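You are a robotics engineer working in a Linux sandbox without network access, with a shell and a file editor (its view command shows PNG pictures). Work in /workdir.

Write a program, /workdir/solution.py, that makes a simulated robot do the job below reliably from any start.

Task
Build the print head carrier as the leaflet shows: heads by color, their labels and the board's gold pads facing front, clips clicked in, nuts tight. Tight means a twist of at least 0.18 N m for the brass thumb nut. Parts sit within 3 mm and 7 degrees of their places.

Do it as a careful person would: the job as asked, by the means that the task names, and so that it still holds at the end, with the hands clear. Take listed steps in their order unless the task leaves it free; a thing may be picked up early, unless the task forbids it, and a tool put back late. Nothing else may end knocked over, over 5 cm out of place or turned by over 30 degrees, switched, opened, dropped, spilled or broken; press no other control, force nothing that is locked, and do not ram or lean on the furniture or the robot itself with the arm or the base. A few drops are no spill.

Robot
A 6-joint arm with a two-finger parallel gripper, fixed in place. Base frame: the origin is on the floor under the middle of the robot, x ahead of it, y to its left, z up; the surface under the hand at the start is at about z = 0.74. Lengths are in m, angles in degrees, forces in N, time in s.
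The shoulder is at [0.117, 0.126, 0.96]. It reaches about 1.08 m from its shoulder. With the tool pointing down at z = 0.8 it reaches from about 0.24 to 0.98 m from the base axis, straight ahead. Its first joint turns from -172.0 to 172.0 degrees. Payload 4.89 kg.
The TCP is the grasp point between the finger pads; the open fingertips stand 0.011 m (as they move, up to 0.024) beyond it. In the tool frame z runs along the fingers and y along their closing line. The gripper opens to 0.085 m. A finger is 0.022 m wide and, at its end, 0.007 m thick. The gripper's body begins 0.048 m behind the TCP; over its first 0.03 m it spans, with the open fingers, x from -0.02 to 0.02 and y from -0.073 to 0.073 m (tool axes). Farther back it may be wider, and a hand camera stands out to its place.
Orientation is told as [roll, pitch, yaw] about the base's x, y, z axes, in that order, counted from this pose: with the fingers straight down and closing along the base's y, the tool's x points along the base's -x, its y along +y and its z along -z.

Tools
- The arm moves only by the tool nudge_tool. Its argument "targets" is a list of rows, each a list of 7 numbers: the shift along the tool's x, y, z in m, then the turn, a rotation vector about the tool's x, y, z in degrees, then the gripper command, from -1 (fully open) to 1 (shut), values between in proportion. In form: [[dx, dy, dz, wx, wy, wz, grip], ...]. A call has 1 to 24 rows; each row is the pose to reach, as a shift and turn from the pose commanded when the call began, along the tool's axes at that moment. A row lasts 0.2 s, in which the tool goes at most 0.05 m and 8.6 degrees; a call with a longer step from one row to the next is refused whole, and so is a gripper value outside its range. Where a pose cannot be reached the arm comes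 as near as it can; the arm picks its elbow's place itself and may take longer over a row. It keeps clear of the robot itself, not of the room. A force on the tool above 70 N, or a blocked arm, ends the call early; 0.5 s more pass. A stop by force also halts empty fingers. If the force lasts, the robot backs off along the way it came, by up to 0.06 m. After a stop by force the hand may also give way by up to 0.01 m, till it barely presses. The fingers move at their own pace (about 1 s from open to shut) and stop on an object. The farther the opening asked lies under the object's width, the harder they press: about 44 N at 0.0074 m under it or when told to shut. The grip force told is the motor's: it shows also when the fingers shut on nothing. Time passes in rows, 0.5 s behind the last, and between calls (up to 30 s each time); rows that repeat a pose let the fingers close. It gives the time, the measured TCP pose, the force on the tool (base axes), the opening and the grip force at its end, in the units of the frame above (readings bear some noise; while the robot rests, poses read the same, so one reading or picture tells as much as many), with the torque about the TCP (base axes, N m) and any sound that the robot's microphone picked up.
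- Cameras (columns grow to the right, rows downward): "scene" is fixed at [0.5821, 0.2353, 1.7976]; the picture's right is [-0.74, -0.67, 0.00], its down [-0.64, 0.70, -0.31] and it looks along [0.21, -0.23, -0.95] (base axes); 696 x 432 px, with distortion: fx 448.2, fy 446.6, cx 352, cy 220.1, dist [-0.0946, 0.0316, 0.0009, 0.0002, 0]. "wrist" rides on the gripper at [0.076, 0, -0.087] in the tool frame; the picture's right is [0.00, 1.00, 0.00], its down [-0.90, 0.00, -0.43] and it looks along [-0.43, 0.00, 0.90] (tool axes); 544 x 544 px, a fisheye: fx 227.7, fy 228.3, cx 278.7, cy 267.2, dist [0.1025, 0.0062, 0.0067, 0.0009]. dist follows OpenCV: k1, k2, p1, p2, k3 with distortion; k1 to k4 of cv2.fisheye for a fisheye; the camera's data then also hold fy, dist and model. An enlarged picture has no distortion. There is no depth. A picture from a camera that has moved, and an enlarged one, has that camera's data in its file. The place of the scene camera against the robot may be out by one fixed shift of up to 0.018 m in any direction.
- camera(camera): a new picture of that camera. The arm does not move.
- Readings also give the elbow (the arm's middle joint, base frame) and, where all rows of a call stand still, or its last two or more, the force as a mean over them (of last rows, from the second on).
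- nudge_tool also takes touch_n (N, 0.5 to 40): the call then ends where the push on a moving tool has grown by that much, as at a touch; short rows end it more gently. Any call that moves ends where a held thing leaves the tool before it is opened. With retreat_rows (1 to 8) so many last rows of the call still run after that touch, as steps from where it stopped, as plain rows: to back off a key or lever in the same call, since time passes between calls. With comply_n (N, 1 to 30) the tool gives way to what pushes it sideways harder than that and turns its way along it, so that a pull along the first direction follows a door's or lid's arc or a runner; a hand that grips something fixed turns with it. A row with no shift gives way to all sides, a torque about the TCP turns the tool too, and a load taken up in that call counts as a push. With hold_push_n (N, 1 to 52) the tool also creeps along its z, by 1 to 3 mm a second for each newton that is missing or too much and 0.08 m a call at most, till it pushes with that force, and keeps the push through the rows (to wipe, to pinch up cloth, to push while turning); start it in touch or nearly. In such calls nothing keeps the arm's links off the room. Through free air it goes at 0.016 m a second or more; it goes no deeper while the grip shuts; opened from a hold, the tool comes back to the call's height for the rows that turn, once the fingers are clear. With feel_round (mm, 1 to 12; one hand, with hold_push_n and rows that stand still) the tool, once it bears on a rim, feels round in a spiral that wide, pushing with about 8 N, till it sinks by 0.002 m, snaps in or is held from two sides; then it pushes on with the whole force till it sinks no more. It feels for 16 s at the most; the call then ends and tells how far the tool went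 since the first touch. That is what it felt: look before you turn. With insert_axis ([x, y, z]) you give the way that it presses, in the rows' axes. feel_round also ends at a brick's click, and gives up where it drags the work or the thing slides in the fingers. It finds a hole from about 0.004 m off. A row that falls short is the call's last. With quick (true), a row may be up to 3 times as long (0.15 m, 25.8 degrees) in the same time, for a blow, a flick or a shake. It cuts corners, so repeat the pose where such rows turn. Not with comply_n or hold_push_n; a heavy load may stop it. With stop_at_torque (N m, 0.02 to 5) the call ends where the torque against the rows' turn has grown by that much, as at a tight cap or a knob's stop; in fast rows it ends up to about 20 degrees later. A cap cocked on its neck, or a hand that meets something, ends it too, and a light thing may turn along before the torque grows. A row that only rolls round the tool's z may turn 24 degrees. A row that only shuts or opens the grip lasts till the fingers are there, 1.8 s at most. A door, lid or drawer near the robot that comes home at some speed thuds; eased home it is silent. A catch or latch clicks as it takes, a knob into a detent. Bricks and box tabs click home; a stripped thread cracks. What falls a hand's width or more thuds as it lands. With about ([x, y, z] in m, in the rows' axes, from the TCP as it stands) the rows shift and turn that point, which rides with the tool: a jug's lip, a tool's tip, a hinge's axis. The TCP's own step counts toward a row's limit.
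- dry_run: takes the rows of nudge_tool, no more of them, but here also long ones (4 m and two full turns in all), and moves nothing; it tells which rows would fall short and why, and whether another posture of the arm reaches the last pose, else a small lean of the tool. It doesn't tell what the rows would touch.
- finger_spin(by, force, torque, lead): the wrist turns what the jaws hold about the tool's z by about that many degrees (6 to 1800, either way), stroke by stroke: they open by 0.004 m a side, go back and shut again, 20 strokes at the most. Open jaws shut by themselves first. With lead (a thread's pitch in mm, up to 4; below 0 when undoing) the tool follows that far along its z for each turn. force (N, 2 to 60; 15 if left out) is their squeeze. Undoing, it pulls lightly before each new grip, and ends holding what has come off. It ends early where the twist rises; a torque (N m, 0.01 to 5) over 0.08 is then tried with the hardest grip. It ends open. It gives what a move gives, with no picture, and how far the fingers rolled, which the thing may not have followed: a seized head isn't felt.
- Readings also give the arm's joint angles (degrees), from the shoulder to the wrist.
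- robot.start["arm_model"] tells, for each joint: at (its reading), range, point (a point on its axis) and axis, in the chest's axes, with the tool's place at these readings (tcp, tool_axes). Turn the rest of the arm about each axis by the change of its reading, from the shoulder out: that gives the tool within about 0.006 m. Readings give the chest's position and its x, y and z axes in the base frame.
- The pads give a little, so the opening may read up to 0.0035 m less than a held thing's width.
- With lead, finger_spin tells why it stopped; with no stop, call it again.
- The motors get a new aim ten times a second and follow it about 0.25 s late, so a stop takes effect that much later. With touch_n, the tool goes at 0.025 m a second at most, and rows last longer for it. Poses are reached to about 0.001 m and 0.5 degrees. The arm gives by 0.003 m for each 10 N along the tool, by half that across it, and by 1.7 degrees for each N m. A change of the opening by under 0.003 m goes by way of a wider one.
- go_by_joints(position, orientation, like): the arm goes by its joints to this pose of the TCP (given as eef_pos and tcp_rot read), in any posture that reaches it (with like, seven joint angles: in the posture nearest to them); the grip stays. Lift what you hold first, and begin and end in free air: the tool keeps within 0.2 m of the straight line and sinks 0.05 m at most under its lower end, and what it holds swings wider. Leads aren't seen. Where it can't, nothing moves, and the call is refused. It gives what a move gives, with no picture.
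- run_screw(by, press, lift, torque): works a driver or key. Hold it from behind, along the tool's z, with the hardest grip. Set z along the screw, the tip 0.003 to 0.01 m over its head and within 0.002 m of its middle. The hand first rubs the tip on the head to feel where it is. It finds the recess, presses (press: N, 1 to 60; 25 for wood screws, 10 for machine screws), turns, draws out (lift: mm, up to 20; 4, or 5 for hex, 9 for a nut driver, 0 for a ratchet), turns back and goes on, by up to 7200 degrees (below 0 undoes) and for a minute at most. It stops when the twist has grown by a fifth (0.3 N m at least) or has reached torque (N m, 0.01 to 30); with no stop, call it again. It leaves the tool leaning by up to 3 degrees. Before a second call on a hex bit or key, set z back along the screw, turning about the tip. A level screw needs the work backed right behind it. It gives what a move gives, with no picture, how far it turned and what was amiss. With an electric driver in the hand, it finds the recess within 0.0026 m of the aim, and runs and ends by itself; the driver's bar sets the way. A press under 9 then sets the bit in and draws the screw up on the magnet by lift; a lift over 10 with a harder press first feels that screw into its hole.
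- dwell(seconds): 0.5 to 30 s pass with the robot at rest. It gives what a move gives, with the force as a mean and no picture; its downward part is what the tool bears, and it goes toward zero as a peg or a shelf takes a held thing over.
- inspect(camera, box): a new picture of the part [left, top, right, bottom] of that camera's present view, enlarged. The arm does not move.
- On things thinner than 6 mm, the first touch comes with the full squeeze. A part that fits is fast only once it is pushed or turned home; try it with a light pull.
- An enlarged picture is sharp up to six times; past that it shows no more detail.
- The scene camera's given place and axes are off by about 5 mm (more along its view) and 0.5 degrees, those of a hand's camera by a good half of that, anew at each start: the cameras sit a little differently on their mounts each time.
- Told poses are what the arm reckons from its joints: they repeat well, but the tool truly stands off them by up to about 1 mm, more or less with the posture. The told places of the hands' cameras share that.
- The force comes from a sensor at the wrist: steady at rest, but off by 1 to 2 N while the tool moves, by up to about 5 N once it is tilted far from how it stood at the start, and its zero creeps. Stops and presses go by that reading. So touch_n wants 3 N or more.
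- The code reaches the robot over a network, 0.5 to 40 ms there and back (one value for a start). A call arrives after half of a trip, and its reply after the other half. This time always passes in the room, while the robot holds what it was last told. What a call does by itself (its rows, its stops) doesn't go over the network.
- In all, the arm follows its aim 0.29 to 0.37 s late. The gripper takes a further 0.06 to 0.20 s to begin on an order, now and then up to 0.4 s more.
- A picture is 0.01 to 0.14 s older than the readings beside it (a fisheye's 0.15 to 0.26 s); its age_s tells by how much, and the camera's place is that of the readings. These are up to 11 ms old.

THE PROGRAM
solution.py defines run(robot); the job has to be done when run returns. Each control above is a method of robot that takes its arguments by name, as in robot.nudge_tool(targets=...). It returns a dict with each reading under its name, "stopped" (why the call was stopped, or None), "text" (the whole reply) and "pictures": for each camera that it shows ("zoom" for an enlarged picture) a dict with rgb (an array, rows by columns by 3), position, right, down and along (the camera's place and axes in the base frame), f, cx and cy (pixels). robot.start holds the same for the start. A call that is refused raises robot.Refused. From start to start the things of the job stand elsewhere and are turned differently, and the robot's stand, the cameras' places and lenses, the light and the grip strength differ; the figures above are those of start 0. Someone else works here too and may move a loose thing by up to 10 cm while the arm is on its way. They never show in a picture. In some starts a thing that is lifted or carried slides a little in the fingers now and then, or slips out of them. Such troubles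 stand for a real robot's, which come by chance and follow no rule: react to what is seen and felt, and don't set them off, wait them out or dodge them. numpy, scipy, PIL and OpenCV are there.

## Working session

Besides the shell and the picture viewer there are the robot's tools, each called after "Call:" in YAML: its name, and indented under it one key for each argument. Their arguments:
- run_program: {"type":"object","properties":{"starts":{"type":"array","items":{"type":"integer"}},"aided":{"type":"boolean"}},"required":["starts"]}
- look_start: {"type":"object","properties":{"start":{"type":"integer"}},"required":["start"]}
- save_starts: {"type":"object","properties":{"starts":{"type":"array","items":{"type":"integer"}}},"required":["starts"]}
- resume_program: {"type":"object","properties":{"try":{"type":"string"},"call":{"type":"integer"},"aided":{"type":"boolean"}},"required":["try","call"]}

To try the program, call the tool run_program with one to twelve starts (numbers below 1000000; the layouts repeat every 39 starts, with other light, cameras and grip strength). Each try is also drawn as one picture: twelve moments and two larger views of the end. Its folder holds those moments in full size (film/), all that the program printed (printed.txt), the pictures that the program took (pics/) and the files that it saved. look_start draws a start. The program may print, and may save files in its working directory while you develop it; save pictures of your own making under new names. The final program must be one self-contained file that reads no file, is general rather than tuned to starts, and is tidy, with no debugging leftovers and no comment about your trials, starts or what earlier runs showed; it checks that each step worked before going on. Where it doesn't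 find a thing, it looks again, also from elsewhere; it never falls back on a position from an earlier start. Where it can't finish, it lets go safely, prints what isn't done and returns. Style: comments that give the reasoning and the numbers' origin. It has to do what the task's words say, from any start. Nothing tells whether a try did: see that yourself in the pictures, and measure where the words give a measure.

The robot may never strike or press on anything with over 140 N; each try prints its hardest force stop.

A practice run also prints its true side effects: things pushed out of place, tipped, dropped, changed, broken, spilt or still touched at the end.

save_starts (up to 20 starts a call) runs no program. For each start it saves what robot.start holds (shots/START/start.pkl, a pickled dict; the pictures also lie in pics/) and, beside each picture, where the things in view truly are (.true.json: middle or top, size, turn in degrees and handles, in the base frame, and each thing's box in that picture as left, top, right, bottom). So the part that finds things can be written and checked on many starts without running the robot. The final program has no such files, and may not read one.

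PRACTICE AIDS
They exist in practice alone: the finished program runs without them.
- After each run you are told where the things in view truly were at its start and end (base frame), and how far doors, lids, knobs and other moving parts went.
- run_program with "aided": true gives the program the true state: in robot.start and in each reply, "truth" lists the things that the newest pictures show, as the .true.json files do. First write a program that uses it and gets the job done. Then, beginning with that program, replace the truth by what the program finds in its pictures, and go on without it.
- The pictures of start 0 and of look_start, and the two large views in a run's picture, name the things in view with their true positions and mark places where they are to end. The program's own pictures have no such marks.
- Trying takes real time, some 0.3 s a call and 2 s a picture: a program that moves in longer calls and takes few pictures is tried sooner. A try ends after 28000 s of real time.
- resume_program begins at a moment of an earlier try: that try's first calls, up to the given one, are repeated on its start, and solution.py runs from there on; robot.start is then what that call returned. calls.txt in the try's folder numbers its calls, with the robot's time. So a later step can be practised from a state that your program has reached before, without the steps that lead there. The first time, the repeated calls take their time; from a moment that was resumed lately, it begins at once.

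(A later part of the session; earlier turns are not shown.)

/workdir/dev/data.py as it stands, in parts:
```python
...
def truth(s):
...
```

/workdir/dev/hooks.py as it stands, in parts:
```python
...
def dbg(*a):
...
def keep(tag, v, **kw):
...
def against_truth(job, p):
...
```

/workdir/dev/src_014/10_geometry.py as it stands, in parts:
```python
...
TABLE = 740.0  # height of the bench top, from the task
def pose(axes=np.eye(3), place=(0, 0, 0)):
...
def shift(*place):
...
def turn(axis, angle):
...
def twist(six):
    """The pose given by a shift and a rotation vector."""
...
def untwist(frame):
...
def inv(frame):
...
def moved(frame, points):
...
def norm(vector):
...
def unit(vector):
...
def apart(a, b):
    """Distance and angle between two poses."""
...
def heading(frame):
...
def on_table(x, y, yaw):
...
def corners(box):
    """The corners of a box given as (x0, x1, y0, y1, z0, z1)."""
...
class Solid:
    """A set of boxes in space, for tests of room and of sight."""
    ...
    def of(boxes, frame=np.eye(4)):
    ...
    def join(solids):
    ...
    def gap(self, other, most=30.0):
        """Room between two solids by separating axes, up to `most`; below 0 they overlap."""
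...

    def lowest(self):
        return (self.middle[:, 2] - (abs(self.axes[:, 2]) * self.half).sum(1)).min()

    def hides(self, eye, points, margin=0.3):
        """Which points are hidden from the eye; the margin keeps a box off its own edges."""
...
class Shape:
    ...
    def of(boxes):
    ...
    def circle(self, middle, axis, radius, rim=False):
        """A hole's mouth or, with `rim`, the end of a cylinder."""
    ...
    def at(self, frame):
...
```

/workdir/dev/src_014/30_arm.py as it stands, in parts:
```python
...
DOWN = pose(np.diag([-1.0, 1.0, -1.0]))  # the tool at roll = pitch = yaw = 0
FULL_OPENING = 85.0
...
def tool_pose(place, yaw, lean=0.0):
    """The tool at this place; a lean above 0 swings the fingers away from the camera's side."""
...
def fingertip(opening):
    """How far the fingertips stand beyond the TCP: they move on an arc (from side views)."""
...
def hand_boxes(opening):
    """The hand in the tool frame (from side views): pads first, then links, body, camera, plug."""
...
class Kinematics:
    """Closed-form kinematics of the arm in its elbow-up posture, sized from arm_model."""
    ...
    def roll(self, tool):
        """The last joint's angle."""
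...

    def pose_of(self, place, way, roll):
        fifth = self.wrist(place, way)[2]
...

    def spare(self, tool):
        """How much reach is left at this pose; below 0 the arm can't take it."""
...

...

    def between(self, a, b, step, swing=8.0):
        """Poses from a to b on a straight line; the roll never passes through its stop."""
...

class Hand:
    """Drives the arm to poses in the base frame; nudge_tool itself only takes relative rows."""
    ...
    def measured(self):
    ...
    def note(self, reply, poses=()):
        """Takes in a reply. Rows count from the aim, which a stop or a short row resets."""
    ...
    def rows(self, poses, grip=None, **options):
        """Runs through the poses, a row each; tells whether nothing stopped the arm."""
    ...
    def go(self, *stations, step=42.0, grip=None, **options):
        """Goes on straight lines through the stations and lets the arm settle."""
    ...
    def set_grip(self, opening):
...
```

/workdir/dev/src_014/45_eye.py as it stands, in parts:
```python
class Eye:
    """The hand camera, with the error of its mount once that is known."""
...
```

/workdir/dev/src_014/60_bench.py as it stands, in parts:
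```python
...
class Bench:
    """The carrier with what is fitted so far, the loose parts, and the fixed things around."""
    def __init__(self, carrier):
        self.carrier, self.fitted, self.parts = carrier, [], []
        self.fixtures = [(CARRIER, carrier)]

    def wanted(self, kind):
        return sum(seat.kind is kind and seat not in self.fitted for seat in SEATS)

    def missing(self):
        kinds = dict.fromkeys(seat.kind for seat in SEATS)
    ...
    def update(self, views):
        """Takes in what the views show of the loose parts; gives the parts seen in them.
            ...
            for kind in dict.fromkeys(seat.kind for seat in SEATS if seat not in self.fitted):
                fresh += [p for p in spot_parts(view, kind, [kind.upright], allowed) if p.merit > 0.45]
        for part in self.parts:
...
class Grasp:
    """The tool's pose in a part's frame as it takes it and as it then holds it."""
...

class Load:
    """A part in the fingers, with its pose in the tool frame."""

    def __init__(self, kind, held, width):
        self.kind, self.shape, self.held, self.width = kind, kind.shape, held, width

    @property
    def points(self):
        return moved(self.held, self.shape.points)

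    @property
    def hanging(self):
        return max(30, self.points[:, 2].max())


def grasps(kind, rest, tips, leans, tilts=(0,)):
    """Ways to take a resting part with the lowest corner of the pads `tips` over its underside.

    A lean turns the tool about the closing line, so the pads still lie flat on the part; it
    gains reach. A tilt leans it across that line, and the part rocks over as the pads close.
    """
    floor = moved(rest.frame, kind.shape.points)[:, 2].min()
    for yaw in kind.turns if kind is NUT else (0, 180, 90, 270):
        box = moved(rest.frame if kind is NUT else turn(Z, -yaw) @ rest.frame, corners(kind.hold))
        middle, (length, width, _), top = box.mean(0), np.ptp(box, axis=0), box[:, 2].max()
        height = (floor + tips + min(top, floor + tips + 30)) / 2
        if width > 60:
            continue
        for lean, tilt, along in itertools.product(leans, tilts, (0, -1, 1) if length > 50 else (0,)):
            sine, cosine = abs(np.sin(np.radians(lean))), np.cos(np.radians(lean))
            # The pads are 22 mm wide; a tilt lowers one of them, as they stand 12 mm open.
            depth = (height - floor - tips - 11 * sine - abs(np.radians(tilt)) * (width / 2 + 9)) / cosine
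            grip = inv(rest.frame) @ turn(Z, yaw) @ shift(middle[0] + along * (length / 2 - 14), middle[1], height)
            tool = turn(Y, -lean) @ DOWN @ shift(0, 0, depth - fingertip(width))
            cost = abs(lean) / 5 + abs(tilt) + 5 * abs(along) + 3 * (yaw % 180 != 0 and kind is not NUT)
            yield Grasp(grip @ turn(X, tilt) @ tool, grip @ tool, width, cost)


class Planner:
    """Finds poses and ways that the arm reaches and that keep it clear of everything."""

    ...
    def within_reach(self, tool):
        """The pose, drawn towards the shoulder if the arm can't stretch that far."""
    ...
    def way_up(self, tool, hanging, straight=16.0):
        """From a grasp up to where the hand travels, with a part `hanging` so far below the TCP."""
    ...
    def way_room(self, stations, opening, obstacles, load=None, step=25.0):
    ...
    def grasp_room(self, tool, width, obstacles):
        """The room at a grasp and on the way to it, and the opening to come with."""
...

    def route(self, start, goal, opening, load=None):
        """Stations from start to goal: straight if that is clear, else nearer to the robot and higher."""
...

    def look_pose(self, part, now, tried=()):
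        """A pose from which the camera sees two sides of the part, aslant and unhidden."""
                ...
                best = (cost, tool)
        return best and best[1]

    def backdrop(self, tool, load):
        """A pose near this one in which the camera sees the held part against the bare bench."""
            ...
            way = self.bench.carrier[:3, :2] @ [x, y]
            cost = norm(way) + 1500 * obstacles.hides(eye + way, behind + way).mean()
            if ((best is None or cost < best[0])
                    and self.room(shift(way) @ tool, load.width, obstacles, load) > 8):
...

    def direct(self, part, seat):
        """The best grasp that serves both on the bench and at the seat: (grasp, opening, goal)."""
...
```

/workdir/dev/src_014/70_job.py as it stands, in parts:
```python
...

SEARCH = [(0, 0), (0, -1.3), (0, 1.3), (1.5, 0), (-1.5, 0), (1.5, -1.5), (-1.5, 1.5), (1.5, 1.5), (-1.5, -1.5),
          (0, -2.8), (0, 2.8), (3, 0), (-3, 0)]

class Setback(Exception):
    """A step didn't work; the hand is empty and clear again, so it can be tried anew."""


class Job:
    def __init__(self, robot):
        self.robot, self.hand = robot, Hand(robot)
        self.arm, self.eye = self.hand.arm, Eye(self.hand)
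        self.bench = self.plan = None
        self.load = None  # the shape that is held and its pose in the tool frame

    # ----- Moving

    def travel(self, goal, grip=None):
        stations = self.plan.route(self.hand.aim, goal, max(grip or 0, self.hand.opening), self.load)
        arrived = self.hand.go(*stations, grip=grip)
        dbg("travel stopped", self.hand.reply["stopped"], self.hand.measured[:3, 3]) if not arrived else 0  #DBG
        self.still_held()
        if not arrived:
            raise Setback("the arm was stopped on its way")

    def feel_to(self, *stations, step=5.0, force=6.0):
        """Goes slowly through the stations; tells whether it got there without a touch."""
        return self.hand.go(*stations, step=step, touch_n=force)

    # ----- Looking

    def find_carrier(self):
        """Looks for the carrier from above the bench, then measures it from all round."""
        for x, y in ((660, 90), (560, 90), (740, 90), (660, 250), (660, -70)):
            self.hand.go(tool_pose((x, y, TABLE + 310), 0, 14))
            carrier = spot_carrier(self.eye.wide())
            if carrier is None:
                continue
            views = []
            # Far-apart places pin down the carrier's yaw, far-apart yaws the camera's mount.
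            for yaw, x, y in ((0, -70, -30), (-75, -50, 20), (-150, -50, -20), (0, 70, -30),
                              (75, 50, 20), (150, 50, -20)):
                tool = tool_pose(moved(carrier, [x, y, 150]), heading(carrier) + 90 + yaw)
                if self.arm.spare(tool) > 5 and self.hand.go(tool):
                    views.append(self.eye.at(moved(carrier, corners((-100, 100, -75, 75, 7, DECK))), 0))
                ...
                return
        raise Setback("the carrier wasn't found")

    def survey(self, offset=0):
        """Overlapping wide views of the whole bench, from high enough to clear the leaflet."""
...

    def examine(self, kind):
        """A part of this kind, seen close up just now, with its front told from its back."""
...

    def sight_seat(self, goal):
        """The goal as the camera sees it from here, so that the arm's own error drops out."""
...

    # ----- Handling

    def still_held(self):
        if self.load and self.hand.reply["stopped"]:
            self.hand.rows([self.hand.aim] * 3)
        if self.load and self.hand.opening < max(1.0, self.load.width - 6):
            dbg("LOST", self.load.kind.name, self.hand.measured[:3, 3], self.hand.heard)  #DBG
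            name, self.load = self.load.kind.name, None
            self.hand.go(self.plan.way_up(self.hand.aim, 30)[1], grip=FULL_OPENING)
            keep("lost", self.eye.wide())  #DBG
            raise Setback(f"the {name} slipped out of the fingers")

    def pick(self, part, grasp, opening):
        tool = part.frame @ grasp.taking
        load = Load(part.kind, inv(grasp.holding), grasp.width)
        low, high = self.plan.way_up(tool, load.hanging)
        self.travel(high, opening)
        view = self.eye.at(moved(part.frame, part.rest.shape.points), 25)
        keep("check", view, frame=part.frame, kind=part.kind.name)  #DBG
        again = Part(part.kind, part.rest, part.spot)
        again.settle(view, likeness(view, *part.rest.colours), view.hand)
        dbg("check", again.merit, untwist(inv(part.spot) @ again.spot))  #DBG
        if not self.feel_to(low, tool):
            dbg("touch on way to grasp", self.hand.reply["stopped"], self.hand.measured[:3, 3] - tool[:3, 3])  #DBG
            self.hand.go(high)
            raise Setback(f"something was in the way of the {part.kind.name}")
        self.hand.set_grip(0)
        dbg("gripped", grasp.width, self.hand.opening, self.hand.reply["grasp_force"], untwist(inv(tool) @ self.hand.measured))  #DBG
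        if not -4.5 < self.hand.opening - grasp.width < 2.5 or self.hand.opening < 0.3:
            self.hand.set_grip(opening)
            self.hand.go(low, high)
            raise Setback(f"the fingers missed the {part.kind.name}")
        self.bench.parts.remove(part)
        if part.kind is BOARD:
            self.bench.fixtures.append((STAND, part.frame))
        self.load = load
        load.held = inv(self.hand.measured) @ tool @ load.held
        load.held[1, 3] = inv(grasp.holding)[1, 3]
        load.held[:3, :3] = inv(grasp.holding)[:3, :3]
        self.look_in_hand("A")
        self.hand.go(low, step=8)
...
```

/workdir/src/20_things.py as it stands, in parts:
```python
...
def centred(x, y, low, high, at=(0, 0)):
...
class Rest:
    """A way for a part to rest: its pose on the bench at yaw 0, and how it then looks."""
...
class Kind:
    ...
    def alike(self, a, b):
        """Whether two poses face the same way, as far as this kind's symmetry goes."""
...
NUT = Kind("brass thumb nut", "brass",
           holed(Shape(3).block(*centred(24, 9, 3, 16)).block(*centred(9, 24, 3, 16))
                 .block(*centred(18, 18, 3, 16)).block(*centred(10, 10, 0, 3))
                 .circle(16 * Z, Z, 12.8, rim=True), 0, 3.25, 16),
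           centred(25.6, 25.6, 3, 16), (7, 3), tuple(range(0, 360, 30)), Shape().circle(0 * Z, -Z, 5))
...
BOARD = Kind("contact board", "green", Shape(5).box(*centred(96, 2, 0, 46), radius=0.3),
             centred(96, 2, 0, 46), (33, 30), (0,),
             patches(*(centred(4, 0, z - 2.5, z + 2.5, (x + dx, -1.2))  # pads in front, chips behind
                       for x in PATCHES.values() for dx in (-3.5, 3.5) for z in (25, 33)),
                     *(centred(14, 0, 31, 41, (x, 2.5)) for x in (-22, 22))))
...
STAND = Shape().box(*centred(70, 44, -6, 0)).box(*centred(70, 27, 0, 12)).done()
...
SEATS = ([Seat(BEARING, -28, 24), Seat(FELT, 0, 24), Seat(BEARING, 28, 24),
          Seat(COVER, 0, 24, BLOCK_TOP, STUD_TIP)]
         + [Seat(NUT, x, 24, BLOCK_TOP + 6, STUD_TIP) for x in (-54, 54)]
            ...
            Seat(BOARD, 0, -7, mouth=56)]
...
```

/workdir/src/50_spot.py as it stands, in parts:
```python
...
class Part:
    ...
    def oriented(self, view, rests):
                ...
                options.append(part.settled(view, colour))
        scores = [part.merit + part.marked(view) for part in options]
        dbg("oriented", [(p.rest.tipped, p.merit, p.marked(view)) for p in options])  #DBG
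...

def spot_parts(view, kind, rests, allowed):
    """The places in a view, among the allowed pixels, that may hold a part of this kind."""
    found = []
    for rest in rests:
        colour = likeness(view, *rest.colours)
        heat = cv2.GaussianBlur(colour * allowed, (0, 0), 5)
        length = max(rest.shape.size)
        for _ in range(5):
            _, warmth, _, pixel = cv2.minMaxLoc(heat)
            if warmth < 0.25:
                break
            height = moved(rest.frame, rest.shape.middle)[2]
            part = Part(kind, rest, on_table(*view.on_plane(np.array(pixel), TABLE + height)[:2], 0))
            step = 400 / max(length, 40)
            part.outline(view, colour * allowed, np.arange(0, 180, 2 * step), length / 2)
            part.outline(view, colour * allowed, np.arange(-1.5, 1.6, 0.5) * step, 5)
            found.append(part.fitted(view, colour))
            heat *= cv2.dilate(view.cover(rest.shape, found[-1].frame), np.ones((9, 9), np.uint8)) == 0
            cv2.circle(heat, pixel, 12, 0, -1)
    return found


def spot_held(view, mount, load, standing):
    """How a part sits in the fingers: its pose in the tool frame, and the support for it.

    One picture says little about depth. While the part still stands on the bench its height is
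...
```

```bash
cd /workdir; grep -h -B4 "gripped [0-9.]* -\?0\.\|touch on way" runs/014_*/dbg.txt | grep -v " pic " | cut -c1-150; grep -h " check [0-9]" runs/014_*/dbg.txt | awk '{print $3}' | sort -n | head -20 | tr '\n' ' '; grep -c . runs/014_*/printed.txt; grep -h "pushed" runs/014_*/dbg.txt | grep -c "snap, snap"; for r in runs/014_*; do grep -A30 "===== latch" $r/dbg.txt | grep "down\|pushed" | tail -2 | sed 's/stopped in row.*as the tool got/TOUCH/' | cut -c1-150; done
```

```text
 258 examine oil felt [[0.64 [ -0.47 -0.59 0. 178.03 0. ]]]
 258 direct 0.00 34.00
 262 check 0.92 [ 0.28 -0.34 0. 0. 0. 2. ]
 267 gripped 20.00 0.00 36.70 [ 0.04 0.09 0.3 0.1 -0. -0.07]
--
 221 marks [6.46 -1.58]
 222 direct 0.00 34.00
 227 check 0.95 [0.44 0.48 0. 0. 0. 0.56]
 232 gripped 20.00 0.00 27.20 [-0.23 -0.54 -0.22 -0.1 -0. 0.03]
0.28 0.32 0.34 0.35 0.50 0.52 0.54 0.56 0.57 0.58 0.64 0.65 0.65 0.68 0.69 0.70 0.70 0.71 0.72 0.72 runs/014_start0/printed.txt:0
runs/014_start1/printed.txt:0
runs/014_start10/printed.txt:0
runs/014_start11/printed.txt:0
runs/014_start12/printed.txt:1
runs/014_start2/printed.txt:0
runs/014_start3/printed.txt:1
runs/014_start4/printed.txt:5
runs/014_start6/printed.txt:4
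runs/014_start9/printed.txt:1
0
1135 down 0 0 off [ 0.06 -0.18 -0.26] F [-0.5 -0.6 1.4] [0.08 -0.09 0.00] 18.00 TOUCH snap
1137 pushed off [ 0.06 -0.18 -0.26] F [-5.7 -1.4 13.1] [0.13 0.02 0.01] 18.00 None snap
1281 down 0 0 off [ 0.22 -0.11 -0.42] F [ 1.1 -0.4 1.2] [0.02 0.16 0.02] 17.90 TOUCH snap
1284 pushed off [ 0.22 -0.11 -0.42] F [-2.3 -0.6 13.1] [0.05 0.23 0.01] 17.90 None snap
1302 down -3 0 off [-2.42 0.32 8.77] F [-0.3 -0.8 -0.2] [0.09 -0.09 -0.02] 17.90 TOUCH 
1306 pushed off [-2.47 0.32 8.78] F [-0.8 -1.3 0.4] [0.15 -0.10 -0.02] 17.90 TOUCH 
1420 down 0 0 off [ 0.54 -0.51 0.25] F [-0.8 1.6 0.9] [-0.28 -0.15 0.00] 17.90 TOUCH snap
1423 pushed off [ 0.49 -0.42 0.14] F [-5.5 -0.6 15.6] [-0.18 -0.02 -0.17] 17.90 None snap
1249 down 0 0 off [ 0.47 -0.45 -0.99] F [-2.3 -0.3 5.2] [-0.05 0.05 0.00] 17.90 None snap
1250 pushed off [ 0.47 -0.45 -0.99] F [-3.5 0.2 11.8] [-0.07 0.13 -0.01] 17.90 None snap
1286 down 0 0 off [ 0.47 -0.38 0.03] F [-0.7 -0.2 -0.3] [-0.02 -0.10 0.01] 17.90 TOUCH snap
1290 pushed off [ 0.47 -0.38 0.03] F [-4.3 0.4 14.2] [-0.04 0.00 0.02] 17.90 None snap
1250 down 0 0 off [ 0.39 -0.16 -0.27] F [-0.2 -0.7 0.4] [0.10 -0.05 -0.01] 17.90 TOUCH snap
1253 pushed off [ 0.39 -0.16 -0.27] F [-4.3 0. 14.3] [0.15 0.03 -0.02] 17.90 None snap
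2014 down 0 0 off [ 0.71 -0.49 -1.07] F [ 1.2 0.6 -0.9] [-0.16 0.06 0.03] 18.10 TOUCH snap
2018 pushed off [ 0.76 -0.45 -1.45] F [-4. -1.8 11.5] [-0.12 0.29 0.06] 18.10 None snap
1713 down 0 0 off [ 0.07 -0.17 -0.35] F [-0.2 -0.3 1.5] [0.05 -0.02 0.00] 17.90 TOUCH snap
1717 pushed off [ 0.12 -0.21 -0.36] F [-3.6 -0.4 13.8] [0.12 0.01 -0.01] 17.90 None snap
1359 down 0 0 off [-0.04 -0.08 -0.88] F [-0.8 0.5 0.8] [-0.08 -0.12 -0.01] 18.00 TOUCH snap
1362 pushed off [-0.04 -0.03 -0.88] F [-3.4 0.7 12.1] [-0.08 0.02 -0.02] 18.00 None snap
```

```bash
cd /workdir; python3 - <<'E'
p='src/30_arm.py'; s=open(p).read()
a=s.index('    def pose_of('); b=s.index('    def spare(')
s=s[:a]+s[b:]
a=s.index('    def between('); b=s.index('class Hand:')
s=s[:a]+'''    def coordinates(self, tool):
        """Place, yaw and lean; the yaw is counted so that going by it never passes the roll's stop."""
        _, _, z, w = Rotation.from_matrix((tool @ DOWN)[:3, :3]).as_quat()
        x, y, _ = tool[:3, 3] - self.base
        yaw, bearing = np.degrees([2 * np.arctan2(z, w), np.arctan2(y, x)])
        yaw += 360 * round((bearing - self.roll(tool) - yaw) / 360)
        return np.r_[tool[:3, 3], yaw, untwist(turn(Z, -yaw) @ tool @ DOWN)[3:5]]

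    def between(self, a, b, step, swing=8.0):
        """Poses from a to b on a straight line; a part in a leaning grasp stays upright on it."""
        first = self.coordinates(a)
        change = self.coordinates(b) - first
        count = int(max(norm(change[:3]) / step, (abs(change[3]) + norm(change[4:])) / swing)) + 1
        return [shift(c[:3]) @ turn(Z, c[3]) @ twist([0, 0, 0, *c[4:], 0]) @ DOWN
                for c in first + np.outer(np.arange(1, count + 1) / count, change)]


'''+s[b:]
open(p,'w').write(s)

p='src/10_geometry.py'; s=open(p).read()
s=s.replace('''    def lowest(self):''','''    def beneath(self, points, radius):
        """Which points have a box within `radius` of the plumb line through them."""
        offset = (points[:, None] - self.middle) * [1, 1, 0]
        outside = abs(np.einsum("pbi,bij->pbj", offset, self.axes)) - self.half
        return norm(np.maximum(outside, 0)).min(1) < radius

    def lowest(self):''')
open(p,'w').write(s)

p='src/50_spot.py'; s=open(p).read()
a=s.index('def spot_parts'); b=s.index('def spot_held')
s=s[:a]+'''def spot_parts(view, kind, rests, allowed):
    """The places in a view, among the allowed pixels, that may hold a part of this kind."""
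    found, colours = [], {rest.colours: likeness(view, *rest.colours) for rest in rests}
    heat = cv2.GaussianBlur(colours[rests[0].colours] * allowed, (0, 0), 5)
    for _ in range(5):
        _, warmth, _, pixel = cv2.minMaxLoc(heat)
        if warmth < 0.25:
            break
        tries = []
        for rest in rests:
            colour, length = colours[rest.colours], max(rest.shape.size)
            height, step = moved(rest.frame, rest.shape.middle)[2], 400 / max(length, 40)
            part = Part(kind, rest, on_table(*view.on_plane(np.array(pixel), TABLE + height)[:2], 0))
            part.outline(view, colour * allowed, np.arange(0, 180, 2 * step), length / 2)
            part.outline(view, colour * allowed, np.arange(-1.5, 1.6, 0.5) * step, 5)
            tries.append(part.fitted(view, colour))
            if tries[-1].merit > 0.85:
                break
        found.append(max(tries, key=lambda p: p.merit))
        heat *= cv2.dilate(view.cover(found[-1].rest.shape, found[-1].frame), np.ones((9, 9), np.uint8)) == 0
        cv2.circle(heat, pixel, 12, 0, -1)
    return found


'''+s[b:]
s=s.replace("scores = [part.merit + part.marked(view) for part in options]","scores = [part.merit + part.marked(view) - 0.05 * part.rest.tipped for part in options]")
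open(p,'w').write(s)

p='src/60_bench.py'; s=open(p).read()
s=s.replace('''        self.fixtures = [(CARRIER, carrier)]
''','''        self.fixtures = [(CARRIER, carrier)]
        self.upset = False  # once something has fallen, parts may lie any way up

    def rests(self, kind):
        return kind.rests if self.upset else kind.rests[:1]
''')
s=s.replace("spot_parts(view, kind, [kind.upright], allowed)","spot_parts(view, kind, self.rests(kind), allowed)")
a=s.index('class Load:')
s=s[:a]+'''class Load:
    """A part in the fingers, with its pose in the tool frame and the way up it was taken."""

    def __init__(self, kind, rest, held, width):
        self.kind, self.shape, self.rest, self.held, self.width = kind, kind.shape, rest, held, width

    @property
    def points(self):
        return moved(self.held, self.shape.points)

    @property
    def hanging(self):
        return max(30, self.points[:, 2].max())


def grasps(kind, rest, tips, leans, tilts=(0,), offsets=(0,)):
    """Ways to take a resting part with the lowest corner of the pads `tips` over its underside.

    A lean turns the tool about the closing line, so the pads still lie flat on the part; it
    gains reach. A tilt leans it across that line, and the part rocks over as the pads close.
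    """
    floor = moved(rest.frame, kind.shape.points)[:, 2].min()
    round_part = kind is NUT and rest.tipped != 1
    pad = np.array(list(itertools.product(range(-10, 11, 2), [0], range(-1, -37, -2))))  # 4 mm2 each
    for yaw in kind.turns if round_part else (0, 180, 90, 270):
        box = moved(rest.frame if round_part else turn(Z, -yaw) @ rest.frame, corners(kind.hold))
        middle, (length, width, _), top = box.mean(0), np.ptp(box, axis=0), box[:, 2].max()
        height = (floor + tips + min(top, floor + tips + 30)) / 2
        ends = (length / 2 - 14, 14 - length / 2) if length > 50 else ()
        for lean, along in itertools.product(leans, (*offsets, *ends)) if width < 60 else ():
            sine, cosine = abs(np.sin(np.radians(lean))), np.cos(np.radians(lean))
            grip = shift(middle[0] + along, middle[1], height)
            for tilt in tilts:
                # The pads are 22 mm wide; a tilt lowers one of them, as they stand 12 mm open.
                depth = (height - floor - tips - 11 * sine - abs(np.radians(tilt)) * (width / 2 + 9)) / cosine
                tip = turn(Y, -lean) @ DOWN @ shift(0, 0, depth)
                area = 4 * (abs(moved(grip @ tip, pad) - middle) <= np.ptp(box, axis=0) / 2).all(1).sum()
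                if area >= 40:
                    frame, tool = inv(rest.frame) @ turn(Z, yaw) @ grip, tip @ shift(0, 0, -fingertip(width))
                    cost = (abs(lean) / 5 + abs(tilt) + 400 / area + 5 * (along in ends)
                            + 3 * (yaw % 180 != 0 and not round_part))
                    yield Grasp(frame @ turn(X, tilt) @ tool, frame @ tool, width, cost)


'''+s[s.index('class Planner:'):]
a=s.index('    def route('); b=s.index('    def look_pose(')
s=s[:a]+'''    def detour(self, start, goal, load):
        """A station by which a load goes round things rather than over them, lest it fall on one."""
        obstacles, radius = self.bench.obstacles(), max(load.shape.size[:2]) / 2 + 12
        a, b = (moved(tool @ load.held, load.shape.middle) for tool in (start, goal))
        best = (np.inf,)
        for x, y in itertools.product(range(-200, 201, 40), repeat=2):
            via = (a + b) / 2 + [x, y, 0]
            cost = sum(norm(via - end) * (1 + 8 * obstacles.beneath(np.linspace(end, via, 20), radius).mean())
                       for end in (a, b))
            best = min(best, (cost, x, y))
        way = self.arm.between(start, goal, norm(goal[:3, 3] - start[:3, 3]) / 39.5 + 1e-6, 360)
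        return self.within_reach(shift(*best[1:], 0) @ way[len(way) // 2])

    def route(self, start, goal, opening, load=None):
        """Stations from start to goal: straight if that is clear, else nearer to the robot and higher."""
        obstacles, best = self.bench.obstacles(), (-np.inf, [goal])
        inward = [unit((self.bench.carrier[:3, 3] - [250, 0, 0] - p[:3, 3]) * [1, 1, 0]) for p in (start, goal)]
        ways = [[self.detour(start, goal, load)], []] if load else [[]]
        ways += [[self.within_reach(shift(back * way + up * Z) @ p) for p, way in zip((start, goal), inward)]
                 for back, up in ((0, 40), (60, 30), (120, 60), (200, 80))]
        for way in ways:
            room = self.way_room([start, *way, goal], opening, obstacles, load, 40)
            if room > best[0] + 1:
                best = (room, [*way, goal])
            if room > 8:
                break
        return best[1]

'''+s[b:]
s=s.replace('''            cost = norm(way) + 1500 * obstacles.hides(eye + way, behind + way).mean()
''','''            cost = (norm(way) + 1500 * obstacles.hides(eye + way, behind + way).mean()
                    + 150 * obstacles.beneath(eye + rays + way, 8).mean())
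''')
a=s.index('    def direct(')
s=s[:a]+'''    def direct(self, part, seat, *ignored):
        """The best grasp that serves both on the bench and at the seat: (grasp, opening, goal)."""
        if part.rest.tipped:
            return None
        if part.kind is BOARD:  # it can't be set down and taken anew, so any grasp has to do
            leans, tilts = (0, 10, -10, 20, -20, 30, -30), range(-24, 25, 3)
        else:
            leans, tilts = (0,) if part.kind is NUT else (0, 8, -8, 15, -15), (0,)
        obstacles, best = self.bench.obstacles(part, *ignored), None
        for grasp in sorted(grasps(part.kind, part.rest, part.kind.tips[0], leans, tilts), key=lambda g: g.cost):
            if best and grasp.cost > best[0]:
                break
            room, opening = self.grasp_room(part.frame @ grasp.taking, grasp.width, obstacles)
            for yaw in part.kind.turns if room > 1.5 else ():
                goal = self.bench.carrier @ seat.frame @ turn(Z, yaw)
                tool = goal @ grasp.holding
                # The fingers that spin a nut have to stay clear of the cover's grip.
                if part.kind is NUT and abs(tool[:3, 1] @ self.bench.carrier[:3, 1]) < 0.95:
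                    continue
                there = self.way_room([tool, tool] + self.way_up(tool, 60, seat.entry + 8), grasp.width + 6,
                                      obstacles)
                cost = grasp.cost + 2 * max(0, 5 - room) + max(0, 3 - there) + abs(self.arm.roll(tool)) / 90
                if there > 0.5 and (best is None or cost < best[0]):
                    best = (cost, grasp, opening, goal)
        return best and best[1:]

    def free_spots(self, shape, near, obstacles):
        """Places well within reach and with room all round, the nearest first."""
        radius, spots = max(shape.size) / 2 + 30, []
        for x, y in itertools.product(range(-400, 301, 35), range(-320, 41, 35)):
            place = moved(self.bench.carrier, [x, y, 0])
            if 430 < norm((place - self.arm.base)[:2]) < 830:
                room = Solid.of([centred(2 * radius, 2 * radius, 0, 60)], shift(place)).gap(obstacles, 40)
                if room > 0:
                    spots.append((norm(place - near) - 6 * room, *place[:2]))
        return [spot[1:] for spot in sorted(spots)]

    def place_for(self, rest, holding, width, spots, obstacles):
        """The first of the spots, with a yaw, at which the hand has room to set a part down."""
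        for spot, yaw in itertools.product(spots, (0, 90, -90, 180)):
            frame = on_table(*spot, heading(self.bench.carrier) + yaw) @ rest.frame
            if self.grasp_room(frame @ holding, width, obstacles)[0] > 2:
                return frame
        return None

    def restage(self, part, *ignored):
        """How to move a part to a free spot: (grasp, opening, its new pose, how it then rests).

        A toppled part is righted on the way by a quarter turn about the closing line: the tool
        takes it leaning one way and sets it down leaning the other.
        """
        kind, obstacles = part.kind, self.bench.obstacles(part, *ignored)
        spots = self.free_spots(kind.shape, part.middle, obstacles)[:12:3]
        rests = [r for r in kind.rests if r.tipped == part.rest.tipped - 1] + [part.rest]
        for rest in rests if kind is not BOARD else ():
            if rest is part.rest:
                ways = range(-50, 51, 10), (0, 8, -8, 14, -14, 20, -20), (0,)
            else:
                ways = (35, -35, 45, -45, 55, -55, 63, -63), (0,), range(-9, 10, 3)
            options = [g for extra in (0, 5) for g in grasps(kind, part.rest, kind.tips[1] + extra, *ways)]
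            takeable = []
            for grasp in sorted(options, key=lambda g: g.cost):
                hand = Solid.of(hand_boxes(grasp.width + 2), rest.frame @ grasp.holding)
                if (abs((rest.frame @ grasp.holding)[2, 1]) > 0.01 or hand.lowest() < 1.5
                        or hand.gap(kind.shape.at(rest.frame)) < 0):
                    continue
                room, opening = self.grasp_room(part.frame @ grasp.taking, grasp.width, obstacles)
                if room > 1.2:
                    takeable.append((grasp.cost + 2 * max(0, 5 - room), len(takeable), grasp, opening))
                if len(takeable) > 12:
                    break
            for _, _, grasp, opening in sorted(takeable):
                frame = self.place_for(rest, grasp.holding, grasp.width, spots, obstacles)
                if frame is not None:
                    return grasp, opening, frame, rest
        return None

    def blocker(self, part, seat):
        """The neighbour to move out of the way of a part that can't be taken."""
        near = sorted((p for p in self.bench.parts if p is not part), key=lambda p: norm(p.middle - part.middle))
        movable = [p for p in near[:5] if norm(p.middle - part.middle) < 200 and self.restage(p)]
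        return next((p for p in movable if self.direct(part, seat, p) or self.restage(part, p)),
                    movable[0] if movable else None)
'''
open(p,'w').write(s)

p='src/70_job.py'; s=open(p).read()
a=s.index('class Setback'); b=s.index('    # ----- Looking')
s=s[:a]+'''class Setback(Exception):
    """A step didn't work, but it can be tried anew."""


class Impasse(Exception):
    """There is no way to go on."""


class Job:
    def __init__(self, robot):
        self.robot, self.hand = robot, Hand(robot)
        self.arm, self.eye = self.hand.arm, Eye(self.hand)
        self.bench = self.plan = self.load = None

    # ----- Moving

    def travel(self, goal, grip=None):
        """Goes to the goal at 0.2 m/s, or at half of that with a part in the fingers."""
        stations = self.plan.route(self.hand.aim, goal, max(grip or 0, self.hand.opening), self.load)
        arrived = self.hand.go(*stations, step=21 if self.load else 42, grip=grip)
        dbg("travel stopped", self.hand.reply["stopped"], self.hand.measured[:3, 3]) if not arrived else 0  #DBG
        self.check_hold()
        if not arrived:
            self.rise()
            raise Setback("the arm was stopped on its way")

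    def feel_to(self, *stations, step=5.0, force=6.0):
        """Goes slowly through the stations; tells whether it got there without a touch."""
        arrived = self.hand.go(*stations, step=step, touch_n=force)
        self.check_hold()
        return arrived

    def rise(self, straight=16.0):
        """Goes straight up by so much, then on to the height for travel."""
        low, high = self.plan.way_up(self.hand.aim, self.load.hanging if self.load else 30, straight)
        for station, step in ((low, 8), (high, 21 if self.load else 42)):
            self.hand.go(station, step=step)
            self.check_hold()

'''+s[b:]
s=s.replace('raise Setback("the carrier wasn\'t found")','raise Impasse("the carrier wasn\'t found")')
a=s.index('    def examine('); b=s.index('    def sight_seat(')
s=s[:a]+'''    def examine(self, kind, near=None):
        """A part of this kind, seen close up just now, with its sides told apart."""
        offsets, tried, last, trust = [0, 60, -60], [], None, 0.0
        for attempt in range(12):
            known = [part for part in self.bench.parts if part.kind is kind]
            if not known:
                if not offsets:
                    break
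                self.survey(offsets.pop(0))
                self.bench.upset |= kind in self.bench.missing()
                continue
            part = min(known, key=lambda p: norm(p.middle - self.arm.base) - 1000 * p.merit
                       if near is None else norm(p.middle - near))
            tried.append(self.plan.look_pose(part, self.hand.aim, tried))
            self.travel(tried[-1], FULL_OPENING)
            view = self.eye.at(part.middle + corners(centred(110, 110, -10, 10)), 0)
            keep("look " + kind.name, view)  #DBG
            seen = [p for p in self.bench.update([view]) if p.kind is kind and p.merit > 0.65 - 0.05 * attempt]
            dbg("examine", kind.name, [(p.merit, p.rest.tipped, against_truth(self, p)) for p in seen])  #DBG
            if not seen:  # it may have been moved, or have fallen a little way off
                self.bench.update([self.eye.at(part.middle + corners(centred(240, 240, 0, 0)), 0)])
                if part in self.bench.parts and (attempt % 2 or part.merit < 0.45):
                    self.bench.parts.remove(part)
                continue
            sighting = min(seen, key=lambda p: norm(p.middle - part.middle))
            part, lead = sighting.oriented(view, self.bench.rests(kind))
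            self.bench.parts[self.bench.parts.index(sighting)] = part
            # A narrow lead wants a second look from elsewhere; looks that agree add up.
            trust = lead + (trust if last and kind.alike(last.frame, part.frame) else -trust)
            if trust > 0.33 - 0.03 * attempt:
                return part
            last = part
        raise Impasse(f"the {kind.name} wasn't found")

    def look_in_hand(self, standing):
        view = self.eye.at(moved(self.hand.aim, self.load.points), 22)
        keep("A" if standing else "B", view, held=self.load.held, mount=self.eye.mount, kind=self.load.kind.name)  #DBG
        held, support = spot_held(view, self.eye.mount, self.load, standing)
        if support > 0.55:
            self.load.held = held

'''+s[b:]
a=s.index('    # ----- Handling')
s=s[:a]+'''    # ----- Handling

    def check_hold(self):
        """Raises a setback if the fingers have lost their part, and notes where to look for it."""
        load = self.load
        if not load:
            return
        if "left the tool" in (self.hand.reply["stopped"] or ""):
            self.hand.rows([self.hand.aim] * 3)  # time for empty fingers to shut
        if self.hand.opening < max(1.0, load.width - 4):
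            dbg("LOST", load.kind.name, self.hand.measured[:3, 3], self.hand.heard)  #DBG
            frame = self.hand.measured @ load.held @ inv(load.rest.frame)
            self.bench.parts.append(Part(load.kind, load.rest, on_table(*frame[:2, 3], heading(frame)), 0.1))
            self.load, self.bench.upset = None, True
            self.rise()
            raise Setback(f"the {load.kind.name} slipped out of the fingers")

    def pick(self, part, grasp, opening):
        tool, name = part.frame @ grasp.taking, part.kind.name
        load = Load(part.kind, part.rest, inv(grasp.holding), grasp.width)
        low, high = self.plan.way_up(tool, load.hanging)
        self.travel(high, opening)
        if not self.feel_to(low, tool):
            dbg("touch on way to grasp", self.hand.reply["stopped"], self.hand.measured[:3, 3] - tool[:3, 3])  #DBG
            self.hand.go(high)
            raise Setback(f"something was in the way of the {name}")
        self.hand.set_grip(0)
        dbg("gripped", grasp.width, self.hand.opening, self.hand.reply["grasp_force"], untwist(inv(tool) @ self.hand.measured))  #DBG
        if not max(0.5, grasp.width - 3.5) < self.hand.opening < grasp.width + 1.8:
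            self.hand.set_grip(opening)
            self.rise()
            raise Setback(f"the fingers missed the {name}")
        self.bench.parts.remove(part)
        if part.rest is BOARD.rests[0]:
            self.bench.fixtures.append((STAND, part.frame))
        # The pads centre the part; along them it stays where it stood.
        load.held[[0, 2], 3] += (inv(self.hand.measured) @ tool)[[0, 2], 3]
        self.load = load
        self.look_in_hand(standing=True)
        self.rise()

    def let_go(self, spare, straight=16.0):
        self.hand.set_grip(self.load.width + spare)
        self.load = None
        self.rise(straight)

    def set_down(self, frame, rest):
        load = self.load
        tool = frame @ inv(load.held)
        low, high = self.plan.way_up(tool, load.hanging)
        self.travel(high)
        if self.feel_to(low, shift(0, 0, 4) @ tool):
            self.feel_to(shift(0, 0, -3) @ tool, step=1.0, force=4)
        dbg("set down", untwist(inv(tool) @ self.hand.measured), self.hand.force, self.hand.reply["stopped"])  #DBG
        self.let_go(10)
        self.bench.parts.append(Part(load.kind, rest, frame @ inv(rest.frame)))

    def put_aside(self):
        """Sets down what is still in the fingers, at a free spot."""
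        load, obstacles = self.load, self.bench.obstacles()
        rest = load.rest
        if rest is BOARD.rests[0]:  # without its stand it will fall flat
            rest, self.bench.upset = Rest(np.eye(4), BOARD.shape, rest.colours), True
        spots = self.plan.free_spots(load.shape, self.hand.aim[:3, 3], obstacles)
        frame = self.plan.place_for(rest, inv(load.held), load.width, spots, obstacles)
        if frame is None:
            raise Impasse(f"there is no room to set the {load.kind.name} down")
        self.set_down(frame, rest)

    def take(self, seat):
        """Gets a part for this seat into the fingers; gives the pose that it has to go to."""
        for _ in range(6):
            part = self.examine(seat.kind)
            direct = self.plan.direct(part, seat)
            if direct:
                grasp, opening, goal = direct
                dbg("direct", grasp.cost, opening)  #DBG
                self.pick(part, grasp, opening)
                return goal
            move = self.plan.restage(part)
            if not move:
                neighbour = self.plan.blocker(part, seat)
                dbg("blocker", neighbour and neighbour.kind.name)  #DBG
                part = neighbour and self.examine(neighbour.kind, neighbour.middle)
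                move = part and self.plan.restage(part)
            if not move:
                break
            grasp, opening, frame, rest = move
            dbg("restage", grasp.cost, opening, frame[:2, 3], part.rest.tipped, rest.tipped)  #DBG
            self.pick(part, grasp, opening)
            self.set_down(frame, rest)
        raise Setback(f"no way was found to take the {seat.kind.name}")

    # ----- Fitting

    def height_over(self, goal):
        return (self.hand.measured @ self.load.held)[2, 3] - goal[2, 3]

    def state(self, tag, goal):  #DBG
        dbg(tag, "off", moved(inv(self.bench.carrier), (self.hand.measured @ self.load.held)[:3, 3]) - moved(inv(self.bench.carrier), goal[:3, 3]), "F", self.hand.force, self.hand.reply["torque"], self.hand.opening, self.hand.reply["stopped"], self.hand.heard)  #DBG

    def find_way_in(self, seat, goal, offsets):
        """Lowers the part at each offset in turn; gives the tool's pose at the seat once it goes in."""
        height = seat.entry + 1.5
        for x, y in offsets:
            tool = shift(self.bench.carrier[:3, :2] @ [x, y + seat.bias]) @ goal @ inv(self.load.held)
            self.hand.go(shift(0, 0, max(0, height + 2.5 - self.height_over(goal))) @ self.hand.aim,
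                         shift(0, 0, height + 2.5) @ tool)
            self.feel_to(*(shift(0, 0, z) @ tool for z in (max(height - 7, 3), 3, -4)), step=1.3, force=8)
            height = self.height_over(goal)
            self.state(f"down {x} {y}", goal)  #DBG
            if abs(height - THREAD) < 0.9 if seat.kind is NUT else height < 3.5 or "snap" in self.hand.heard:
                return tool
        return None

    def click_in(self, tool):
        """Pushes till the catch clicks; one that was silent has to bear a light pull."""
        for depth, force in ((6, 16), (11, 28)):
            self.feel_to(shift(0, 0, -depth) @ tool, step=1.3, force=force)
            self.state("pushed", tool @ self.load.held)  #DBG
            if "snap" in self.hand.heard:
                return True
        self.hand.go(tool, step=2)
        resting = self.hand.force[2]
        self.hand.go(shift(0, 0, 3) @ tool, step=1)
        self.state("pulled", tool @ self.load.held)  #DBG
        if self.hand.force[2] > min(resting, 0) - 4:
            return False
        self.feel_to(shift(0, 0, -4) @ tool, step=1.3, force=16)
        return True

    def tighten(self, tool):
        """Spins the nut down its stud till the twist is well over the 0.18 N m asked for."""
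        turned = 0.0
        for _ in range(8):
            reply = self.hand.note(self.robot.finger_spin(by=1800, lead=1.0, torque=0.3))
            self.hand.grip, turned = self.hand.opening, turned + reply["fingers rolled"]
            self.state(f"spun {turned}", tool @ self.load.held)  #DBG
            if "rose to the torque" in (reply["stopped"] or ""):
                return turned > 0.75 * 360 * THREAD  # a twist that rises sooner means a jam
            # The hand strays as it spins: back over the stud, as deep as the nut has got.
            self.hand.go(pose(self.hand.aim[:3, :3], tool[:3, 3] + Z * max(2.0, THREAD - turned / 360)))
        return False

    def insert(self, seat, goal, offsets):
        """Brings the held part home and lets go of it; tells whether it went in."""
        load = self.load

        def approach():
            return self.plan.way_up(goal @ inv(load.held), load.hanging, seat.entry + 4)

        self.travel(self.plan.backdrop(approach()[1], load))
        self.look_in_hand(standing=False)
        low, high = approach()
        self.travel(high)
        self.feel_to(low)
        self.hand.heard = ""
        tool = self.find_way_in(seat, self.sight_seat(goal), offsets)
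        if tool is None:
            self.rise(seat.entry)
            return False
        if seat.clicks and not self.click_in(tool):
            self.rise(seat.entry + 4)
            raise Setback(f"the {load.kind.name} didn't click in")
        tight = seat.kind is not NUT or self.tighten(tool)
        self.let_go(12 if seat.kind is NUT else 6)
        if not tight:
            raise Impasse("the nut didn't tighten")
        self.bench.fitted.append(seat)
        keep("done", self.eye.at(moved(goal, load.shape.points), 25), goal=goal, n=len(self.bench.fitted), carrier=self.bench.carrier, kind=load.kind.name)  #DBG
        return True

    def fit(self, seat):
        for _ in range(8):
            try:
                if self.load:
                    self.put_aside()
                goal = self.take(seat)
                # A part that doesn't go in may have slid in the fingers: measure it once more.
                if self.insert(seat, goal, SEARCH[:5]) or self.insert(seat, goal, SEARCH):
                    return
                raise Setback(f"the {seat.kind.name} didn't go in")
            except Setback as setback:
                print(f"Trying again: {setback}.")
                dbg("SETBACK", setback)  #DBG
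        raise Impasse(f"the {seat.kind.name} couldn't be fitted")

    def withdraw(self):
        """Leaves the hand empty and clear of the work."""
        if self.load:
            self.put_aside()
        self.travel(tool_pose(moved(self.bench.carrier, [0, -220, 280]), 0), FULL_OPENING)


def run(robot):
    job, done = Job(robot), 0
    try:
        job.find_carrier()
        job.survey()
        for seat in SEATS:
            dbg("=====", seat.kind.name, job.hand.reply["t"])  #DBG
            job.fit(seat)
            done += 1
    except (Setback, Impasse, robot.Refused) as trouble:
        print(f"Stopped: {trouble}. Not done: {', '.join(seat.kind.name for seat in SEATS[done:])}.")
    try:
        if job.bench:
            job.withdraw()
    except (Setback, Impasse, robot.Refused) as trouble:
        print(f"The hand couldn't withdraw: {trouble}.")
'''
s=s.replace('''SEARCH = [''','''THREAD = 5.9  # how far over the cover a nut sits when it is set on its stud; the pitch is 1 mm
SEARCH = [''')
open(p,'w').write(s)

p='src/60_bench.py'; s=open(p).read()
s=s.replace("        return best and best[1]\n\n    def backdrop","        return best[1] if best else now\n\n    def backdrop")
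open(p,'w').write(s)
E
grep -n "upright" src/*.py | grep -v '#\|"""' ; dev/build.sh dev
```

```text
1689 solution.py
```

```bash
cd /workdir; sed -n 1,30p dev/t5.py; grep -h "^ *[0-9]* carrier" runs/014_*/dbg.txt; ls shots | tr '\n' ' '; python3 - <<'E'
import json
d=json.load(open('/workdir/shots/0/pics/000_scene.true.json')); print(d.keys()); print({k:v for k,v in d.items() if k!='things'})
E
```

```text
exec(open('dev/hv.py').read())
def g(v,k=0.6): return (255*(v.rgb/255.)**k).astype(np.uint8)[...,::-1].copy()
ims=[]
for r,tag,kind in (('1','A','belt anchor'),('10','B','belt anchor'),('2','check','belt anchor'),('2','check','line sensor'),('2','B','line sensor'),('2','B','bearing cover')):
    l=[l for l in views('014_start'+r) if l['tag']==tag and l['kind']==kind][0]; v=mv(l)
    F=l['frame'] if tag=='check' else v.camera@inv(l['mount'])@l['held']
    p=v.project(moved(F,KINDS[kind].shape.points)); c=(p.max(0)+p.min(0))/2; h=np.ptp(p,axis=0).max()*0.62
    s=260/h; M=np.float32([[s,0,260-s*c[0]],[0,s,260-s*c[1]]])
    im=cv2.warpAffine(g(v),M,(520,520),flags=cv2.INTER_CUBIC); v.focal*=s; v.centre=s*(v.centre-c)+260
    ims.append(draw(v,KINDS[kind].shape,F,im=im))
sheet(ims,3)
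  66 carrier [860.27 -34.83] -90.00
  77 carrier [808.81 115.15] -90.19
  82 carrier [808.67 116.37] -89.94
  76 carrier [758.79 114.33] -90.03
  78 carrier [809.65 64.46] -89.96
  73 carrier [809.84 64.66] -90.01
  77 carrier [809.07 14.28] -90.13
  75 carrier [808.66 115.2 ] -90.12
  66 carrier [758.95 65.19] -90.07
  72 carrier [859.36 64.47] -89.90
0 1 10 11 12 13 14 15 16 17 18 19 2 3 4 5 6 7 8 9 dict_keys(['time_s', 'things'])
{'time_s': 0.0}
```

```bash
cd /workdir; cat > dev/layout.py <<'E'
exec(open('dev/hv.py').read())
def carrier_of(s):
    import os
    if os.path.exists('dev/carriers.pkl'): return pickle.load(open('dev/carriers.pkl','rb'))[s]
    out={}
    for k in range(20):
        st=pickle.load(open(f'shots/{k}/start.pkl','rb')); pic=st['pictures']['scene']
        # locate the carrier in the scene picture by its grey plate: best of a 50 mm grid
        R=np.c_[pic['right'],pic['down'],pic['along']]; P=np.array(pic['position'])*1000; im=pic['rgb'].astype(np.float32)
        best=[]
        for x in (709,759,809,859,909):
            for y in (-135,-85,-35,15,65,115,165,215):
                g=np.array([[x+a,y+b,750] for a in range(-75,76,10) for b in range(-105,106,10)],float)
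                q=(g-P)@R; px=np.int32(pic['f']*q[:,:2]/q[:,2:]+[pic['cx'],pic['cy']]); px=np.clip(px,0,[im.shape[1]-1,im.shape[0]-1])
                c=im[px[:,1],px[:,0]]; best.append((np.mean(np.log((c[:,2]+10)/(c[:,0]+10))),x,y))
        out[k]=on_table(*max(best)[1:],-90)
    pickle.dump(out,open('dev/carriers.pkl','wb')); return out[s]
def world(s):
    st=pickle.load(open(f'shots/{s}/start.pkl','rb')); arm=Kinematics(st); B=Bench(carrier_of(s))
    for k,F in truth(s): B.parts.append(Part(k,k.rests[0],F@inv(k.rests[0].frame)))
    return arm,B,Planner(arm,B)
def lean_tilt(tool): return np.degrees(np.arcsin(tool[2,0])).round(),np.degrees(np.arcsin(tool[2,1])).round()
def play(P,B,out,seats=SEATS):
    for seat in seats:
        for n in range(6):
            part=min((p for p in B.parts if p.kind is seat.kind),key=lambda p:norm(p.middle-P.arm.base))
            d=P.direct(part,seat)
            if d:
                lt=lean_tilt(part.frame@d[0].taking)
                if lt[1]: out.append(f'{seat.kind.name} tilt {lt}')
                B.parts.remove(part); B.fitted.append(seat)
                if seat.kind is BOARD: B.fixtures.append((STAND,part.frame))
                break
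            m=P.restage(part)
            if not m:
                nb=P.blocker(part,seat); out.append(f'{seat.kind.name} blocked by {nb and nb.kind.name}'); part=nb; m=nb and P.restage(nb)
                if not m: out.append('FAIL'); return
            out.append(f'{part.kind.name.split()[-1]}>{lean_tilt(part.frame@m[0].taking)}' + (f' t{part.rest.tipped}{m[3].tipped} {lean_tilt(m[2]@m[0].holding)} c{m[0].cost:.0f}' if part.rest.tipped else ''))
            B.parts.remove(part); B.parts.append(Part(part.kind,m[3],m[2]@inv(m[3].frame)))
        else: out.append('LOOP'); return
E
cat > dev/p1.py <<'E'
exec(open('dev/layout.py').read())
for s in range(20):
    arm,B,P=world(s); out=[]; t0=time.time(); play(P,B,out)
    print(s,B.carrier[:2,3],round(time.time()-t0),'; '.join(out).replace('np.float64','').replace('(','').replace(')',''))
E
python3 dev/p1.py
```

```text
0 [859. -35.] 2 
1 [809. 115.] 3 nut>20.0, 0.0; fork>-10.0, 0.0
2 [809.  65.] 2 
3 [809.  15.] 3 bearing>-10.0, 0.0; sensor>-10.0, -8.0
4 [809. 115.] 1 
5 [709.  15.] 1 
6 [859. 115.] 1 
7 [709. 165.] 1 
8 [809. 165.] 1 nut>-10.0, 0.0; contact board tilt 0.0, -18.0
9 [859.  65.] 1 felt>-40.0, 0.0
10 [809. 115.] 2 nut>-10.0, 0.0
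11 [759. 115.] 1 
12 [809.  65.] 1 
13 [859. 115.] 1 
14 [809. 115.] 1 nut>10.0, 0.0
15 [859.  65.] 1 anchor>-20.0, 0.0; contact board tilt 9.0, 21.0
16 [859. 115.] 1 nut>10.0, 0.0; contact board tilt 0.0, 15.0; bar>0.0, 8.0
17 [759. 165.] 1 
18 [809. 115.] 1 
19 [709.  65.] 2 head>0.0, 0.0
```

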